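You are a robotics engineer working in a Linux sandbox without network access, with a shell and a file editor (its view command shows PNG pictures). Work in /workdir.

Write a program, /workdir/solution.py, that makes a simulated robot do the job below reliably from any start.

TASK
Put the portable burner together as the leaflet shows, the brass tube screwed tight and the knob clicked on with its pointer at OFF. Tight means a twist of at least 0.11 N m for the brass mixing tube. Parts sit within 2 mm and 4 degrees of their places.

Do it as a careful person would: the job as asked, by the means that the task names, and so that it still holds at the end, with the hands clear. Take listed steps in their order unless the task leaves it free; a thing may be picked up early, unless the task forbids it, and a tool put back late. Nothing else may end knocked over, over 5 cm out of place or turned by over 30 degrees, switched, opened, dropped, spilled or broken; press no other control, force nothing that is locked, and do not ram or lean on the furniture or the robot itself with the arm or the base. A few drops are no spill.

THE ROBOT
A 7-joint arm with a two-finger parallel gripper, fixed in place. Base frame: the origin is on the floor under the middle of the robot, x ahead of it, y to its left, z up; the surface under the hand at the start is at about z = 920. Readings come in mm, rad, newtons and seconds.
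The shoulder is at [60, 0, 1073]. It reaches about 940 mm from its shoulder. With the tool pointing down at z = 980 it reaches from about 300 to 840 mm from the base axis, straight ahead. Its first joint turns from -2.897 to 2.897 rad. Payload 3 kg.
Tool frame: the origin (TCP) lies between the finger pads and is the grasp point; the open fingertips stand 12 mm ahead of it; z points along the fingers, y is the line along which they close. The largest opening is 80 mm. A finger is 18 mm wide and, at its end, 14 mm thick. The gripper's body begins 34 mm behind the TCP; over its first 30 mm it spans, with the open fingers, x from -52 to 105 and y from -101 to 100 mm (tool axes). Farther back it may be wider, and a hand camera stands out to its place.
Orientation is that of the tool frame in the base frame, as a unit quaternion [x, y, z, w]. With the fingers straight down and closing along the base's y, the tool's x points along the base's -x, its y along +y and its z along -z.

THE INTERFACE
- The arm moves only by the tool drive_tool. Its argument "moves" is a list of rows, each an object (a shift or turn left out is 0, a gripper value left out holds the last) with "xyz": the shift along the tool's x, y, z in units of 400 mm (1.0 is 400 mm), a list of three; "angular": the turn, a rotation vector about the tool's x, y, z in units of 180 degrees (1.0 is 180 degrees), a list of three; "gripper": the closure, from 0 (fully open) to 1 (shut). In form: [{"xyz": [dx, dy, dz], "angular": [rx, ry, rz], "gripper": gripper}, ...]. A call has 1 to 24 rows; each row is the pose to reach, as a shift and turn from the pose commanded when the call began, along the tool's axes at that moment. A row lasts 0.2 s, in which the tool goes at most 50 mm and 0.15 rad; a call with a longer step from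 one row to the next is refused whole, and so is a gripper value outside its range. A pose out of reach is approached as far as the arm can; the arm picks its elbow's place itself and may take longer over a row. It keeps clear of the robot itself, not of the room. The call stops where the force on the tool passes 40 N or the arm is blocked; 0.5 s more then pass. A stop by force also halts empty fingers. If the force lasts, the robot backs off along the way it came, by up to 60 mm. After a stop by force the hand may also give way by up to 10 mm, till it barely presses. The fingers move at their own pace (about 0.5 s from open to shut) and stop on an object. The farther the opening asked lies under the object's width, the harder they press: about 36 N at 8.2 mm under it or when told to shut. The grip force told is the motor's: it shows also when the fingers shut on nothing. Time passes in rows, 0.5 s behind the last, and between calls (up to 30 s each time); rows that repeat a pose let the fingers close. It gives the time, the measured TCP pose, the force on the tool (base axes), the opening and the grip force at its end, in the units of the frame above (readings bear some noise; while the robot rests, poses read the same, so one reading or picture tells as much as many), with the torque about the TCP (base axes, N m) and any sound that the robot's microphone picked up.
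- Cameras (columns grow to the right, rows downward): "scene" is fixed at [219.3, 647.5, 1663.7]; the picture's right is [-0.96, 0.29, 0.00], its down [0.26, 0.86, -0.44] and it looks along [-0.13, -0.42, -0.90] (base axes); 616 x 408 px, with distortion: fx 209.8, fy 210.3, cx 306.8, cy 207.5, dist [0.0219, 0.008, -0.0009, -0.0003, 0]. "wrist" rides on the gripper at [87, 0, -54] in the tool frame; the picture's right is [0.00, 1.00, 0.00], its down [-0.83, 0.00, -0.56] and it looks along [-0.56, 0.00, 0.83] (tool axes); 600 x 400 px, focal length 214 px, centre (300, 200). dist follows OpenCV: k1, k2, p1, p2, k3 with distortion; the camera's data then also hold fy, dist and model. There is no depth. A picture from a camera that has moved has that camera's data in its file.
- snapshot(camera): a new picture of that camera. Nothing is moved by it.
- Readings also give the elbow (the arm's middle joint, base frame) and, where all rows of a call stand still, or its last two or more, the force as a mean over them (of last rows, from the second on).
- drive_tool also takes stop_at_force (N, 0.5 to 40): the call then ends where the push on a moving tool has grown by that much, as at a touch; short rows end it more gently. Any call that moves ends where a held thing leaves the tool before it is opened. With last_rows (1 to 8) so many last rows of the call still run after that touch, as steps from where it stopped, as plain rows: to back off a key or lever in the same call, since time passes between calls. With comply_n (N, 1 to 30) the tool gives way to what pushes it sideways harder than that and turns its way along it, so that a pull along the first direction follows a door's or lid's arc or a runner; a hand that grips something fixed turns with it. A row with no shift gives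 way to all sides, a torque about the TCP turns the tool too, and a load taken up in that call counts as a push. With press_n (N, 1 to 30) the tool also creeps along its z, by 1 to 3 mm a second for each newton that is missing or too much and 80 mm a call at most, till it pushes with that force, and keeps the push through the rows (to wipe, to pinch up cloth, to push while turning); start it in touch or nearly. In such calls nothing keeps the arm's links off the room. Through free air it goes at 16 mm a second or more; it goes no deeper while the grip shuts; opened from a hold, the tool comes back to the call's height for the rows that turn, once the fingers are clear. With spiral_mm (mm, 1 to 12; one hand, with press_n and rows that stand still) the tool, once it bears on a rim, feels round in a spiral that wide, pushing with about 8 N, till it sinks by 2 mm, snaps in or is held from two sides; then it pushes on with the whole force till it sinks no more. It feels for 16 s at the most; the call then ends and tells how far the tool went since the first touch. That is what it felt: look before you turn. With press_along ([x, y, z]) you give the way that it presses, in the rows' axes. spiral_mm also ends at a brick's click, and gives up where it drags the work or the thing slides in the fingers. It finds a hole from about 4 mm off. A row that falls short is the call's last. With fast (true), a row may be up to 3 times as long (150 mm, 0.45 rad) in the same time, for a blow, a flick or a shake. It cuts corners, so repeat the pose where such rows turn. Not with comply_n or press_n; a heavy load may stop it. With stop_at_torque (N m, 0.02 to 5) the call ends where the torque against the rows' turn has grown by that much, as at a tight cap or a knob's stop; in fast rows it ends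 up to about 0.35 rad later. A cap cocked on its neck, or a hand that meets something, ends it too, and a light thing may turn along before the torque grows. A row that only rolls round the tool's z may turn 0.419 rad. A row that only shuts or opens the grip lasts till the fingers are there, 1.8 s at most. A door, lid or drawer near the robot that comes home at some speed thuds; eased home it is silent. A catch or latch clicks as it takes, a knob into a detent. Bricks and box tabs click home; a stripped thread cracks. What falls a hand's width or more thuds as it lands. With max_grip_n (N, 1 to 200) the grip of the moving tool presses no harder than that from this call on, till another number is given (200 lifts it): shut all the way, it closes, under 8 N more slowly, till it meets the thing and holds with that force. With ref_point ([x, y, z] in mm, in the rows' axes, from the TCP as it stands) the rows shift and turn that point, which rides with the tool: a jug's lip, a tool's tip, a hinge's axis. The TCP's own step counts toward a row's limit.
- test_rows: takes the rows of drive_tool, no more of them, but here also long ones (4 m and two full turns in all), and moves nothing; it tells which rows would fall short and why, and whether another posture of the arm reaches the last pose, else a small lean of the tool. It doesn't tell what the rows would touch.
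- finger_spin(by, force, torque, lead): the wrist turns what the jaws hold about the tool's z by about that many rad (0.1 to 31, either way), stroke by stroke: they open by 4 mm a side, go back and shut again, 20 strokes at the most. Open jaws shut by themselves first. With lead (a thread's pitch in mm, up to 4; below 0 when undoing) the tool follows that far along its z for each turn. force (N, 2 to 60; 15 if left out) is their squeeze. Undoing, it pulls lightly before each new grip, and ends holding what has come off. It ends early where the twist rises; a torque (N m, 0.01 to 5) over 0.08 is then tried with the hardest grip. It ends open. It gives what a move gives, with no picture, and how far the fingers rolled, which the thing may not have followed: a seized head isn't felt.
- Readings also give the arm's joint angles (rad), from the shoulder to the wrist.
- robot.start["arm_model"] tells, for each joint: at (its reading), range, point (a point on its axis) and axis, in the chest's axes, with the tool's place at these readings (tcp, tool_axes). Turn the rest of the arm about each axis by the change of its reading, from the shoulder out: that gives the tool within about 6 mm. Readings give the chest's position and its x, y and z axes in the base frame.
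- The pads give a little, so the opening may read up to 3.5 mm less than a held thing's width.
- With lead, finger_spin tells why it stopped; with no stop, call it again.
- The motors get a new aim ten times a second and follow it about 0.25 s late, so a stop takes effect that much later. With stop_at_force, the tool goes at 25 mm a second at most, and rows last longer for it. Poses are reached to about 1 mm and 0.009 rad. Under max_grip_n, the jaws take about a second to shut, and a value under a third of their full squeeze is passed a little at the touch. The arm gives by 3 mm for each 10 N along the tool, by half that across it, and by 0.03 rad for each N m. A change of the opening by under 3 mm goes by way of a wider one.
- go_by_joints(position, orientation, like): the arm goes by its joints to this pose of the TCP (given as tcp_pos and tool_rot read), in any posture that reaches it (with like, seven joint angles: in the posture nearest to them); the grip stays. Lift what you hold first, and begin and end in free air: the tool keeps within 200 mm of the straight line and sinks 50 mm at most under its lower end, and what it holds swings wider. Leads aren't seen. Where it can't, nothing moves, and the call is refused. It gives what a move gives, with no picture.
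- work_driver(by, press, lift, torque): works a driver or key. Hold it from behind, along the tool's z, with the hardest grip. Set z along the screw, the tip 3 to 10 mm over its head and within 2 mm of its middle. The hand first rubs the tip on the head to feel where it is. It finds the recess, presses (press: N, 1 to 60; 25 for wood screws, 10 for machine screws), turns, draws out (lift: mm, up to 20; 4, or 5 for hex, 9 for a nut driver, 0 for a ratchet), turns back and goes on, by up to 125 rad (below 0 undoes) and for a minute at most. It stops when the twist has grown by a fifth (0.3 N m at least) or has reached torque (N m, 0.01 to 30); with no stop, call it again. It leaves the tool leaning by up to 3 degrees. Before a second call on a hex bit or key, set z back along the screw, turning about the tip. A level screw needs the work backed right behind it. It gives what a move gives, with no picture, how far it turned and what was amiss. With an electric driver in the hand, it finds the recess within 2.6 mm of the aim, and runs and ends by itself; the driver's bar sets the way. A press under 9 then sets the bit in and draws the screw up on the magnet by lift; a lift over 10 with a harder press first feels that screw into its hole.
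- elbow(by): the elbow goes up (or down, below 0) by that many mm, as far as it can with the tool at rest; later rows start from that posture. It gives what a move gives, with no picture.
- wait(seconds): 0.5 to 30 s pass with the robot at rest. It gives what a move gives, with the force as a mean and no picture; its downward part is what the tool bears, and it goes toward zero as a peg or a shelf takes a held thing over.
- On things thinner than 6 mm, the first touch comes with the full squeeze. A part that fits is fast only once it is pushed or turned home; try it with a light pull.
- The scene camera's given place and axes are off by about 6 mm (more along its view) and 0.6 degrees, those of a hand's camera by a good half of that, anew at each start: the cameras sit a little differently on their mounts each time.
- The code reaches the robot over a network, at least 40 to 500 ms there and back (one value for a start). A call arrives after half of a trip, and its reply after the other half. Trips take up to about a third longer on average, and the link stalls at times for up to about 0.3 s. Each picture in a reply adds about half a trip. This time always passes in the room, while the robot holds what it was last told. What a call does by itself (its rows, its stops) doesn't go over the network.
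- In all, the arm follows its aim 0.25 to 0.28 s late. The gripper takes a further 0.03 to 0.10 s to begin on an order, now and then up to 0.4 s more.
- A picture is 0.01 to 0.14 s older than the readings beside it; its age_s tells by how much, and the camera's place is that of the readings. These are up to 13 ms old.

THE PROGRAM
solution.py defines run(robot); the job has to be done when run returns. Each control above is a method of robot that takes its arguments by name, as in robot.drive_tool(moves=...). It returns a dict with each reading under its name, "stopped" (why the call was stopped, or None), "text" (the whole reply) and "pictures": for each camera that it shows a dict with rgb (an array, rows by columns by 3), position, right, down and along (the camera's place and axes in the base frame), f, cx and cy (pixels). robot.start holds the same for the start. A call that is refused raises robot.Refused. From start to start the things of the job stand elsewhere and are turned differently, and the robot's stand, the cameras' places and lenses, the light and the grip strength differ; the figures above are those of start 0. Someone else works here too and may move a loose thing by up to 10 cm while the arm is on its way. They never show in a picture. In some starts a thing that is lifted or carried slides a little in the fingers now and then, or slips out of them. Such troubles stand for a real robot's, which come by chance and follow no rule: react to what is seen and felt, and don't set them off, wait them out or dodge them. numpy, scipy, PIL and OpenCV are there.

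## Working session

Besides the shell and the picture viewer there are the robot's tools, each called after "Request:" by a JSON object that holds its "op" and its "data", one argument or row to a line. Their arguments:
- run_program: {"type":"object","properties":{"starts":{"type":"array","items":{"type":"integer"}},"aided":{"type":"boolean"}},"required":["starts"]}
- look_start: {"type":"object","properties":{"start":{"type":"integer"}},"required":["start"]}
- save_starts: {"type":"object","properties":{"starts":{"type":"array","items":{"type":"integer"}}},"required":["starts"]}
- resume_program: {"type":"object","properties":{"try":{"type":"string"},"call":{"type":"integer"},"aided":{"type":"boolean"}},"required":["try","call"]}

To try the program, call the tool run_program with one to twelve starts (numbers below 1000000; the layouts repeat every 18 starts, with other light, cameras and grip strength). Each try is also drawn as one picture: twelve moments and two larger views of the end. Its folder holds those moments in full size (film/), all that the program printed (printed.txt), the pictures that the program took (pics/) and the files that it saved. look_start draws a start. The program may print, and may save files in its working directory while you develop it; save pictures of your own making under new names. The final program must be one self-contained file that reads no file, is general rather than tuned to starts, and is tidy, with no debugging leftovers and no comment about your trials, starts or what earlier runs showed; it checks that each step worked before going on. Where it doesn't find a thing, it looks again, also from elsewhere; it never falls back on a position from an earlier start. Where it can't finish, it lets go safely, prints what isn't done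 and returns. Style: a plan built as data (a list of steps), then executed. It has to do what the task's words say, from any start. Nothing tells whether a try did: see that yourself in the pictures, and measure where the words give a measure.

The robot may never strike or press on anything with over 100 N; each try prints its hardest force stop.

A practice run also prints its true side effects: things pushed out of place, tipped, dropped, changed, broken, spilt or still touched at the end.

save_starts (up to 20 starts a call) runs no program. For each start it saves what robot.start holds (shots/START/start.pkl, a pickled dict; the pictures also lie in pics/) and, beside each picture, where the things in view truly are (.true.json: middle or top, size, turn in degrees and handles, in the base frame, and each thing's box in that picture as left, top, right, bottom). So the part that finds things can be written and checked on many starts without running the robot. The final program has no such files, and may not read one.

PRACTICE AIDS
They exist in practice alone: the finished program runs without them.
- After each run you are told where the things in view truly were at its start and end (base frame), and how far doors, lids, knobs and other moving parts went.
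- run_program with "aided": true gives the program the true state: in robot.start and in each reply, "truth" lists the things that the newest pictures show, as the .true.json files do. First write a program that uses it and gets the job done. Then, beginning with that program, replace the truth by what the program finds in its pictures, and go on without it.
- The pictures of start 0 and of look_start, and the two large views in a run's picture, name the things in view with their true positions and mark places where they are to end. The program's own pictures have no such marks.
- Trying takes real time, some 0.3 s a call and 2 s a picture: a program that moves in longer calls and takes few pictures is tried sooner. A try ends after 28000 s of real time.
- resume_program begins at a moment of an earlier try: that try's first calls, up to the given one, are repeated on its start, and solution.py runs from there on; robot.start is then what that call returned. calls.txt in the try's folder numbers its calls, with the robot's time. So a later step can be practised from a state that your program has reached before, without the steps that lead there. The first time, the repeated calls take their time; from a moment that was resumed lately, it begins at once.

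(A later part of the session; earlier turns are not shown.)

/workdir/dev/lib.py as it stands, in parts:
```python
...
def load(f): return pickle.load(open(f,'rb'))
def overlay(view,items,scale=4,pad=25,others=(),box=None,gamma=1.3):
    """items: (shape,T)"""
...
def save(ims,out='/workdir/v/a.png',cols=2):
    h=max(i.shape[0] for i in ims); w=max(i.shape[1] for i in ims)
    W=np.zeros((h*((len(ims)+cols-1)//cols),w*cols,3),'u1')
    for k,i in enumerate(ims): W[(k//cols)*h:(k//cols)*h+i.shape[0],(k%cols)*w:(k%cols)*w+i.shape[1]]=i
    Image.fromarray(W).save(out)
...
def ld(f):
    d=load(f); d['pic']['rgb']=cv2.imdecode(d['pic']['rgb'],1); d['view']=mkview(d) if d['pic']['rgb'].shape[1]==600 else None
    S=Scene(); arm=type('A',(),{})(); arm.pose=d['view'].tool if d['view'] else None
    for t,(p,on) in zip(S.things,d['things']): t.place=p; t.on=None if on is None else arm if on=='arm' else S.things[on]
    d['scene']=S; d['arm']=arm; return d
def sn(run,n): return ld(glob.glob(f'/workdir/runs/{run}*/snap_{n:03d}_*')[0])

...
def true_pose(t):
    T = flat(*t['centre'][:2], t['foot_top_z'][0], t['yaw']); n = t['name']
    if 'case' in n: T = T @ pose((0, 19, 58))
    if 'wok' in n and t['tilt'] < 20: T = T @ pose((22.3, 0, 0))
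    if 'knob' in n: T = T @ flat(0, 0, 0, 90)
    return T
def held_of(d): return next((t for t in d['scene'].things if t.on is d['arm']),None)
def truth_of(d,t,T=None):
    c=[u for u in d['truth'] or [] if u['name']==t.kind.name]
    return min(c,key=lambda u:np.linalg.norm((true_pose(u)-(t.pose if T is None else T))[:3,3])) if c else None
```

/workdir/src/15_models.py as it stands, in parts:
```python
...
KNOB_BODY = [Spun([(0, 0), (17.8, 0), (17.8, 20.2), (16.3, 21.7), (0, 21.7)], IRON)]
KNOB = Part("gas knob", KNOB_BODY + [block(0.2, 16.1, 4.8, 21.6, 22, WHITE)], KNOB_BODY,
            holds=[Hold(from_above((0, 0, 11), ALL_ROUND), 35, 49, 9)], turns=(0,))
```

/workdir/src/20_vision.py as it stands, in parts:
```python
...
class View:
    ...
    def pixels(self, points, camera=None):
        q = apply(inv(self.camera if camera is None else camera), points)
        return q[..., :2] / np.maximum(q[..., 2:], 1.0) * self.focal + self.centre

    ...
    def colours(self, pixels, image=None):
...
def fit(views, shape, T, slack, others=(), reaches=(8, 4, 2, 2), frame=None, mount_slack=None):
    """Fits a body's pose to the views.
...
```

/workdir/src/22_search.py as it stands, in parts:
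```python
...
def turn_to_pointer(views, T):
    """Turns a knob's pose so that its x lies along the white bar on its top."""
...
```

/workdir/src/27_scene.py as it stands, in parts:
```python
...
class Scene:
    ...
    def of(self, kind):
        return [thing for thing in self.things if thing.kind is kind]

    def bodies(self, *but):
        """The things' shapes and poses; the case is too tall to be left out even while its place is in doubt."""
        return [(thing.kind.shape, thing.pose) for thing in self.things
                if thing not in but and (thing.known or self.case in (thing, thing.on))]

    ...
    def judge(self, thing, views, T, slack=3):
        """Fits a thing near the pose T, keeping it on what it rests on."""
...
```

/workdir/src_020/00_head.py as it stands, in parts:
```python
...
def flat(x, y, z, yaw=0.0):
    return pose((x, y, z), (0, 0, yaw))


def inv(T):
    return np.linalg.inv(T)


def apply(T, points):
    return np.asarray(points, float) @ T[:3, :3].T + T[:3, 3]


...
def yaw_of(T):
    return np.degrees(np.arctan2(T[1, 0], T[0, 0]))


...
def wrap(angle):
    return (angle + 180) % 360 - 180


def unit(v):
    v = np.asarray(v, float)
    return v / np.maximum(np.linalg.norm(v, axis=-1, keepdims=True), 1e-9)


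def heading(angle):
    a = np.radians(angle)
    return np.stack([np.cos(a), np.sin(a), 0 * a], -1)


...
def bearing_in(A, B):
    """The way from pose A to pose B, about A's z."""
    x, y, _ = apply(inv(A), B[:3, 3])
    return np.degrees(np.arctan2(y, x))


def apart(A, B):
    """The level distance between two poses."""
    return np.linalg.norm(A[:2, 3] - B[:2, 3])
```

View /workdir/v/a.png

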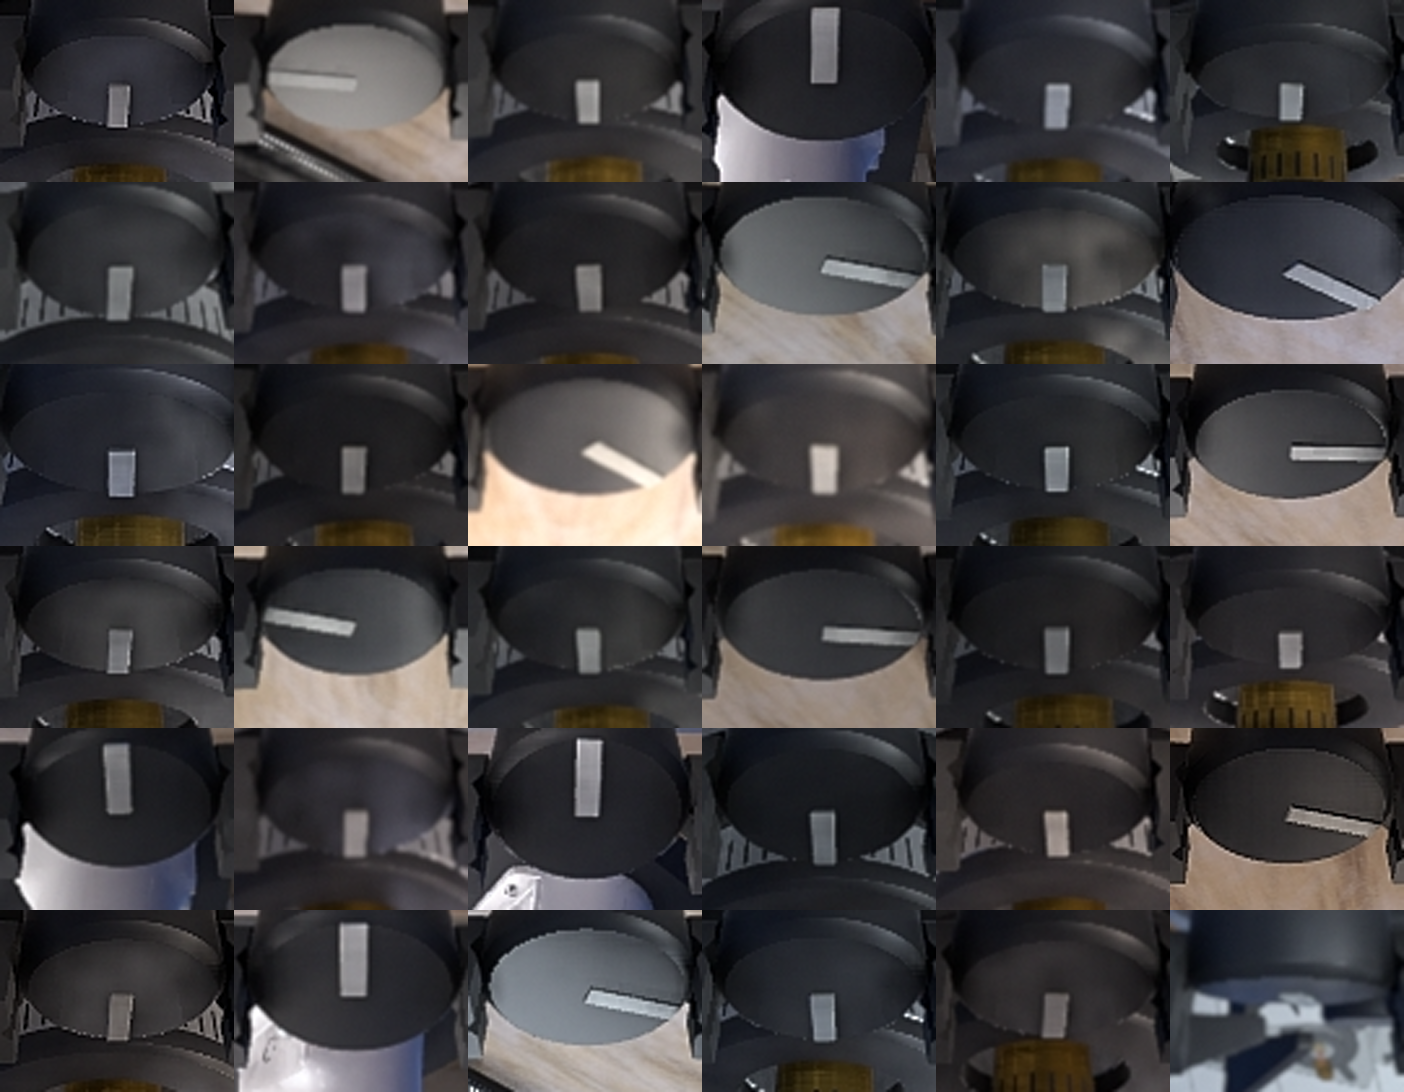

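```bash
cd /workdir && export OMP_NUM_THREADS=1 OPENBLAS_NUM_THREADS=1 && cat > dev/t_knob3.py <<'E'
exec(open('/workdir/dev/lib.py').read())
def pointer(views,T,tie):
    T=turn_to_pointer(views,T)
    along,across=np.arange(2.5,14.1,0.5),np.arange(-5,5.1,0.25)
    patch=np.stack([*np.meshgrid(along,across,indexing='ij'),np.full((len(along),len(across)),22)],-1)
    for _ in range(3):
        light=sum(view.colours(view.pixels(apply(T,patch))).mean(2) for view in views)
        low,high=np.percentile(light,(25,75))
        white=np.clip((light-low)/(high-low+1e-6)*2-0.5,0,1)
        middle=white@across/(white.sum(1)+1e-6)
        A=np.c_[along,np.ones(len(along))]
        slope,off=np.linalg.solve(A.T@A+np.diag([0,tie]),A.T@middle)
        T=T@flat(0,off*(tie==0),0,np.degrees(np.arctan(slope)))
    return T,np.std(middle),np.log(high/low)
def job(f):
    raw=load(f)
    if not raw['truth'] or raw['things'][10][0] is None: return None
    d=ld(f); S=d['scene']; h=S.of(KNOB)[0]; v=d['view']
    if v is None: return None
    mode=0 if 'bring_over' in f and held_of(d) is h else 1 if 'pick_up-' in f and apart(v.tool,h.pose)<20 and h.on is None else 2 if h.on is S.case else None
    u=truth_of(d,h)
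    if mode is None or u is None or apart(true_pose(u),h.pose)>5: return None
    y=yaw_of(true_pose(u)); out=[]; others=S.bodies(h)
    T=h.pose
    body=fit([v],KNOB_BODY,T,[3,3,0,0,0,0],others,(5,3,2,2)).pose
    for tie in (0,2,10,1e4):
        r,s,c=pointer([v],body,tie); out.append(wrap(yaw_of(r)-y))
    return (f[14:35],mode,wrap(yaw_of(h.pose)-y),wrap(yaw_of(S.judge(h,[v],h.pose).pose)-y),*out,s,c,bearing_in(h.pose,v.camera))
from multiprocessing import Pool
fs=sorted(f for r in ('018','019','020','022') for f in glob.glob(f'/workdir/runs/{r}*/snap*') if 'bring_over' in f or 'pick_up-' in f or 'check_seats' in f or 'fit_part' in f)
with Pool(2) as p: R=[r for r in p.map(job,fs,4) if r]
for mode in range(3):
    A=np.array([r[2:] for r in R if r[1]==mode]); print(mode,len(A)); print(np.percentile(A,(0,5,50,95,100),axis=0)); print(A.std(0))
for r in R:
    if r[1]==0: print(r[0],np.array(r[1:]).round(1).tolist())
E
time python3 dev/t_knob3.py
```

```text
0 41
[[ -14.99   -8.39   -8.18   -6.66   -7.24   -8.33    0.01    0.19 -179.74]
 [  -3.25   -8.33   -3.64   -3.     -5.54   -7.17    0.03    0.52 -178.53]
 [   0.11   -0.02   -0.01    0.04    0.16    0.29    0.06    1.04  127.51]
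 [   1.77    2.96    0.97    1.02    1.65    1.7     0.42    1.37  179.6 ]
 [   3.01   11.96    1.58    1.98    5.95    9.45    0.79    1.4   179.94]]
[  2.92   3.99   1.92   1.64   2.66   3.53   0.17   0.29 139.36]
1 32
[[ -15.     -3.15   -0.8    -1.45   -2.09   -2.53    0.01    0.56 -179.79]
 [  -3.08   -2.76   -0.66   -0.67   -1.5    -2.3     0.02    0.67 -179.34]
 [  -0.05    0.16    0.22   -0.03    0.03   -0.05    0.04    1.48  110.65]
 [   1.96    2.04    0.83    0.71    0.96    1.23    0.15    1.85  179.78]
 [   2.13    2.37    1.23    0.8     1.26    1.59    0.23    1.88  179.92]]
[  2.89   1.49   0.47   0.48   0.74   0.98   0.05   0.42 145.9 ]
2 87
[[  -8.47   -9.02   -3.04   -7.5    -9.39  -10.55    0.01    0.94 -179.96]
 [  -8.12   -1.67   -0.58   -0.67   -1.22   -1.77    0.02    1.12 -177.74]
 [  -0.06    1.04    0.11    0.5     0.63    0.79    0.08    1.61  -57.3 ]
 [   1.89    3.16    0.8     1.41    2.49    3.29    0.2     1.78  179.16]
 [   2.05    3.66    1.12    1.67    2.69    3.47    0.43    1.79  179.94]]
[  2.47   1.75   0.57   1.04   1.51   1.87   0.07   0.23 129.4 ]
018_start36/snap_410_ [0.0, 1.4, -1.6, -0.6, -0.3, 0.0, 0.4, 0.1, 0.8, 179.9]
018_start40/snap_273_ [0.0, 3.0, 12.0, -8.1, 1.0, 6.0, 9.4, 0.8, 0.2, -87.1]
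018_start40/snap_293_ [0.0, 0.1, -0.1, 0.1, 0.4, 0.7, 0.9, 0.0, 1.1, 178.1]
018_start43/snap_312_ [0.0, 0.6, 0.8, 0.5, 0.0, -0.3, -0.6, 0.1, 1.4, 1.3]
018_start44/snap_272_ [0.0, 0.2, 0.3, -0.9, -0.6, -0.3, -0.0, 0.1, 1.1, -178.7]
018_start45/snap_300_ [0.0, 0.8, 0.4, 0.4, 0.7, 0.9, 1.0, 0.0, 1.1, -179.7]
018_start48/snap_267_ [0.0, 1.1, -0.4, -0.0, 0.4, 0.8, 1.1, 0.1, 0.9, -178.2]
018_start49/snap_324_ [0.0, 0.2, 0.2, -0.2, -0.2, -0.3, -0.4, 0.0, 1.2, 178.5]
018_start51/snap_410_ [0.0, -1.4, 1.5, 0.5, 0.7, 1.0, 1.1, 0.0, 1.2, 179.4]
018_start53/snap_288_ [0.0, -3.3, -8.3, -0.2, -2.9, -5.5, -7.3, 0.4, 0.7, 108.8]
018_start53/snap_306_ [0.0, 1.2, 1.9, 1.6, 1.6, 1.6, 1.7, 0.1, 0.6, 178.9]
019_start39/snap_369_ [0.0, -0.7, -5.3, -0.8, -3.0, -5.2, -6.8, 0.4, 0.9, 127.5]
019_start39/snap_387_ [0.0, 1.8, 1.7, 0.1, 0.0, 0.3, 0.4, 0.0, 1.1, 177.7]
019_start51/snap_281_ [0.0, 0.8, -0.0, 0.3, 0.6, 0.9, 1.2, 0.1, 1.3, 179.6]
019_start57/snap_253_ [0.0, -1.1, -4.1, 0.7, -0.9, -2.9, -4.3, 0.3, 0.6, 134.5]
019_start57/snap_271_ [0.0, -0.1, 0.8, -0.3, -0.1, 0.2, 0.4, 0.0, 1.1, 179.6]
019_start63/snap_410_ [0.0, -0.5, -1.2, -0.5, -0.2, -0.1, 0.1, 0.0, 1.2, 179.6]
020_start41/snap_237_ [0.0, -2.8, -8.3, 1.1, -1.8, -5.0, -7.2, 0.5, 1.0, 96.6]
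020_start41/snap_254_ [0.0, 0.9, 2.4, 0.3, 0.5, 0.6, 0.7, 0.0, 0.6, -178.5]
020_start58/snap_255_ [0.0, 2.0, 4.3, -0.2, 2.0, 4.2, 5.8, 0.4, 1.0, -77.7]
020_start58/snap_274_ [0.0, -0.1, -1.2, -0.5, -0.2, 0.1, 0.2, 0.0, 1.0, 177.5]
020_start59/snap_279_ [0.0, -3.0, -8.4, 0.3, -2.2, -4.8, -6.7, 0.4, 1.0, 99.0]
020_start59/snap_297_ [0.0, 0.7, 1.5, -0.2, 0.2, 0.4, 0.5, 0.1, 1.2, 179.1]
020_start60/snap_234_ [0.0, -1.5, -0.8, -0.2, 0.0, 0.2, 0.3, 0.0, 1.1, -178.4]
020_start61/snap_257_ [0.0, -1.1, 2.6, 0.1, 0.6, 1.0, 1.3, 0.1, 1.3, -1.3]
020_start62/snap_282_ [0.0, 0.1, 1.2, -0.9, -0.4, 0.2, 0.6, 0.1, 0.9, -178.4]
020_start64/snap_231_ [0.0, 0.5, 1.9, -0.0, 0.2, 0.3, 0.4, 0.0, 1.4, 1.7]
020_start66/snap_230_ [0.0, -1.0, -1.4, 0.3, 0.2, 0.1, 0.0, 0.0, 1.4, 179.5]
020_start67/snap_262_ [0.0, 0.0, -0.2, 0.8, 0.8, 0.8, 0.7, 0.0, 1.3, 177.8]
020_start71/snap_219_ [0.0, -2.0, -7.6, 0.3, -2.0, -4.6, -6.3, 0.4, 0.9, 112.4]
020_start71/snap_236_ [0.0, 1.6, 3.0, 0.3, 0.6, 0.8, 1.0, 0.1, 0.7, -177.7]
022_start10/snap_386_ [0.0, 0.5, 0.1, 0.7, 0.9, 1.1, 1.3, 0.0, 1.2, 0.1]
022_start17/snap_369_ [0.0, -1.9, -6.3, 1.0, -1.6, -4.2, -6.0, 0.4, 0.5, 109.4]
022_start17/snap_387_ [0.0, -2.0, 1.7, -0.1, 0.1, 0.1, 0.2, 0.0, 1.0, 179.5]
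022_start2/snap_413_b [0.0, -0.1, -0.7, -0.3, -0.1, 0.0, 0.1, 0.0, 0.8, -177.0]
022_start21/snap_480_ [0.0, -1.1, -6.4, -8.2, -6.7, -5.7, -5.1, 0.2, 0.5, 165.5]
022_start3/snap_374_b [0.0, -15.0, -8.3, -3.6, -5.2, -7.2, -8.3, 0.3, 0.4, 113.9]
022_start3/snap_392_b [0.0, -8.3, 0.5, 0.4, 0.1, -0.2, -0.4, 0.1, 1.2, 178.9]
022_start4/snap_415_b [0.0, 0.6, 0.1, 0.1, 0.2, 0.2, 0.2, 0.0, 1.3, 178.3]
022_start5/snap_433_b [0.0, 0.8, -2.8, -0.2, -1.1, -2.1, -2.6, 0.2, 0.8, 175.8]
022_start9/snap_395_b [0.0, 0.1, -1.1, -0.5, -0.1, 0.3, 0.5, 0.1, 0.8, 179.7]
real	0m21.155s
user	0m38.963s
sys	0m0.840s
```

```bash
cd /workdir && export OMP_NUM_THREADS=1 OPENBLAS_NUM_THREADS=1 && cat > dev/e30.py <<'E'
exec(open('/workdir/dev/lib.py').read())
ims=[]
for run,n in (('018_start40',273),('022_start21',480),('022_start3',374),('022_start5',433)):
    d=sn(run,n); h=held_of(d); v=d['view']; S=d['scene']; c=v.pixels(apply(h.pose,(0,0,22))).astype(int)
    ims.append(overlay(v,[(KNOB.shape,h.pose)],scale=4,box=(c[0]-45,c[1]-30,c[0]+45,c[1]+40),gamma=1))
    body=fit([v],KNOB_BODY,h.pose,[3,3,0,0,0,0],S.bodies(h),(5,3,2,2)).pose
    ims.append(overlay(v,[(KNOB.shape,body)],scale=4,box=(c[0]-45,c[1]-30,c[0]+45,c[1]+40),gamma=1))
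    print(inv(h.pose)@body[:,3], inv(h.pose)@true_pose(truth_of(d,h))[:,3])
save(ims,cols=4)
E
python3 dev/e30.py
```

```text
[-0.22  0.36 -0.    1.  ] [ 0.29 -0.08 -0.09  1.  ]
[ 0.47 -0.6  -0.01  1.  ] [-0.55  0.35  0.01  1.  ]
[ 0.2 -0.2  0.   1. ] [-0.86  0.48 -0.43  1.  ]
[2.26 0.45 0.   1.  ] [0.8  0.16 0.95 1.  ]
```

View /workdir/v/a.png

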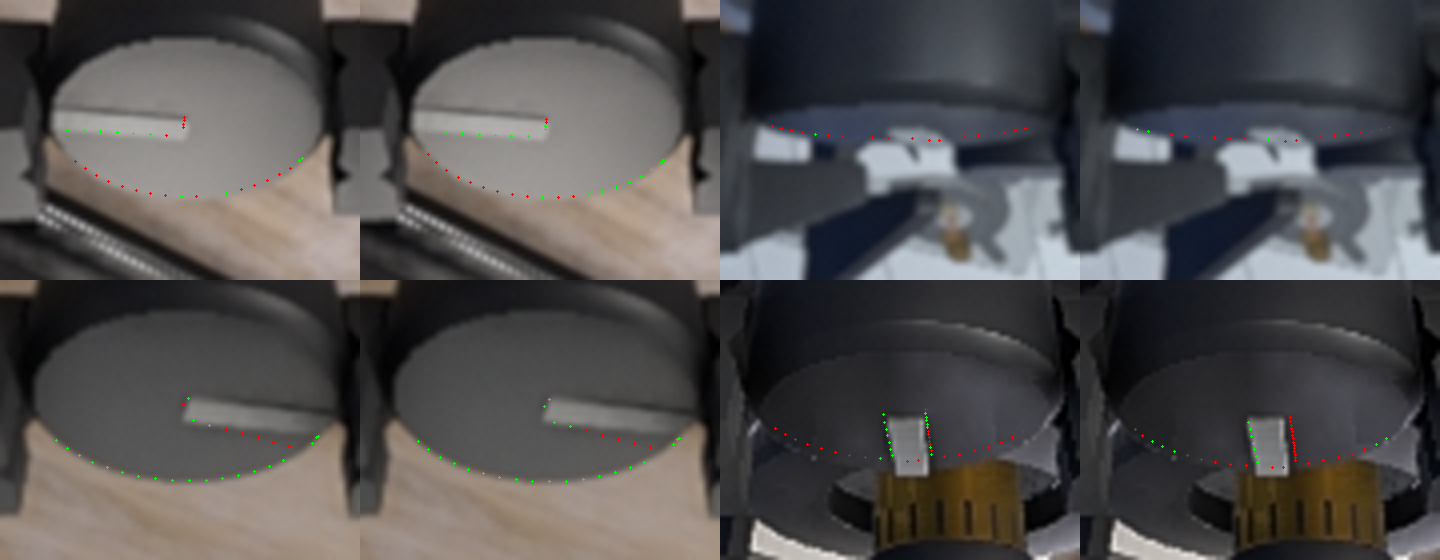

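```bash
cd /workdir && export OMP_NUM_THREADS=1 OPENBLAS_NUM_THREADS=1 && cat > dev/t_knob3.py <<'E'
exec(open('/workdir/dev/lib.py').read())
def pointer(views,T,z=22.6,sig=2.5,u=(3,13.6),w=10):
    along, across = np.arange(*u, 0.5), np.arange(-5, 5.1, 0.25)
    for angles in (np.arange(0, 360, 4), np.arange(-8, 8.1, 0.2)):
        points = along[:, None, None, None] * heading(angles) + across[:, None, None] * heading(angles + 90) + (0, 0, z)
        light = sum(view.colours(view.pixels(apply(T, points))).mean((0, 3)) for view in views)
        rise = ndimage.gaussian_filter1d(light, sig, axis=0, order=1, mode="nearest")
        sharp = rise[:-2*w].max(0) - rise[2*w:].min(0) if len(angles)<85 else (rise[:-2*w]-rise[2*w:]).max(0)
        T = T @ flat(0, 0, 0, angles[sharp.argmax()])
    return T
def pointer2(views,T,z=22.6,sig=2.5,u=(3,13.6),w=10):
    along, across = np.arange(*u, 0.5), np.arange(-6, 6.1, 0.25)
    def light(points): return sum(view.colours(view.pixels(apply(T, points + (0, 0, z)))).mean(-1) for view in views)
    angles = np.arange(0, 360, 3)
    bar, left, right = (light(along[:, None, None] * heading(angles) + side * heading(angles + 90)).mean(0) for side in (0, 4.5, -4.5))
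    T = T @ flat(0, 0, 0, angles[ndimage.gaussian_filter1d(bar - np.maximum(left, right), 2, mode="wrap").argmax()])
    for _ in range(3):
        rise = ndimage.gaussian_filter1d(light(along[:, None, None] * heading(0) + across[:, None] * heading(90)), sig, order=1, mode="nearest")
        edges = np.maximum(rise[:, :-2*w] - rise[:, 2*w:],0)**4
        middle = edges @ across[w:-w] / (edges.sum(1)+1e-9)
        T = T @ flat(0, 0, 0, np.degrees(np.polyfit(along, middle, 1)[0]))
    return T
def job(f):
    raw=load(f)
    if not raw['truth'] or raw['things'][10][0] is None: return None
    d=ld(f); S=d['scene']; h=S.of(KNOB)[0]; v=d['view']
    if v is None: return None
    mode=0 if 'bring_over' in f and held_of(d) is h else 1 if 'pick_up-' in f and apart(v.tool,h.pose)<20 and h.on is None else 2 if h.on is S.case else 3 if 'approach' in f and apart(v.tool,h.pose)<40 and h.on is None else None
    u=truth_of(d,h)
    if mode is None or u is None or apart(true_pose(u),h.pose)>5: return None
    y=yaw_of(true_pose(u)); out=[]; others=S.bodies(h)
    T=h.pose
    body=T if mode==0 else fit([v],KNOB_BODY,T,[3,3,0,0,0,0],others,(5,3,2,2)).pose
    for p in (pointer,pointer2):
      for o in ({},{'sig':4},{'u':(2,14.6)}):
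        r=p([v],body,**o); out.append(wrap(yaw_of(r)-y))
    return (f[14:35],mode,wrap(yaw_of(h.pose)-y),*out,np.degrees(np.arcsin(unit(apply(inv(T),v.eye)-(0,0,22))[2])))
from multiprocessing import Pool
fs=sorted(f for r in ('018','019','020','022') for f in glob.glob(f'/workdir/runs/{r}*/snap*') if 'bring_over' in f or 'pick_up-' in f or 'check_seats' in f or 'fit_part' in f or 'approach' in f)
with Pool(2) as p: R=[r for r in p.map(job,fs,4) if r]
for mode in range(4):
    A=np.array([r[2:] for r in R if r[1]==mode and r[-1]>15]); print(mode,len(A)); print(np.percentile(A,(0,5,50,95,100),axis=0)); print(A.std(0))
for r in R:
    if max(np.abs(r[3:-1]))>3: print(r[0],np.array(r[1:]).round(1).tolist())
E
time python3 dev/t_knob3.py
```

```text
0 40
[[-14.99  -1.45  -1.53  -1.59  -2.8   -3.06  -2.97  21.98]
 [ -3.5   -1.14  -1.29  -1.08  -1.27  -1.39  -1.03  23.36]
 [  0.12  -0.03  -0.02  -0.08  -0.13  -0.    -0.09  28.9 ]
 [  1.78   1.02   0.83   1.02   0.86   0.82   0.73  37.54]
 [  3.01   1.53   1.53   1.41   0.96   0.9    0.81  44.37]]
[2.96 0.69 0.73 0.67 0.72 0.75 0.66 4.42]
1 32
[[-15.    -1.2   -1.38  -1.18  -0.82  -0.86  -0.85  26.51]
 [ -3.08  -1.14  -1.19  -1.1   -0.73  -0.71  -0.67  40.09]
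 [ -0.05   0.1    0.15   0.14   0.14   0.24   0.21  45.13]
 [  1.96   1.06   1.06   0.8    1.06   0.88   0.97  51.39]
 [  2.13   1.39   1.39   1.35   1.25   1.19   1.21  56.6 ]]
[2.89 0.64 0.61 0.56 0.53 0.5  0.5  4.84]
2 87
[[-8.47 -1.96 -1.96 -1.53 -1.28 -1.37 -1.37 27.58]
 [-8.12 -1.15 -1.16 -1.11 -0.68 -0.59 -0.55 40.73]
 [-0.06  0.2   0.    0.11  0.08  0.11  0.1  64.11]
 [ 1.89  1.37  1.09  1.04  1.06  0.82  0.88 87.58]
 [ 2.05  1.65  1.65  1.45  1.23  1.15  1.2  89.12]]
[ 2.47  0.74  0.71  0.63  0.52  0.47  0.47 17.73]
3 46
[[-15.    -1.71  -0.9   -1.71  -1.04  -0.86  -0.87  59.31]
 [ -3.14  -1.12  -0.73  -0.91  -0.79  -0.8   -0.73  64.16]
 [  0.09   0.21   0.35   0.2    0.32   0.29   0.25  67.39]
 [  2.1    1.93   1.55   1.66   1.55   1.24   1.4   70.99]
 [  2.93   2.49   1.91   2.2    2.03   1.82   1.53  72.57]]
[2.62 0.92 0.72 0.8  0.69 0.6  0.62 2.52]
022_start21/snap_480_ [0.0, -1.1, -8.5, -7.1, -8.3, -0.8, -0.6, -0.9, 7.7]
022_start3/snap_374_b [0.0, -15.0, -1.4, -1.2, -1.6, -2.8, -3.1, -3.0, 31.2]
real	0m24.879s
user	0m43.134s
sys	0m4.741s
```

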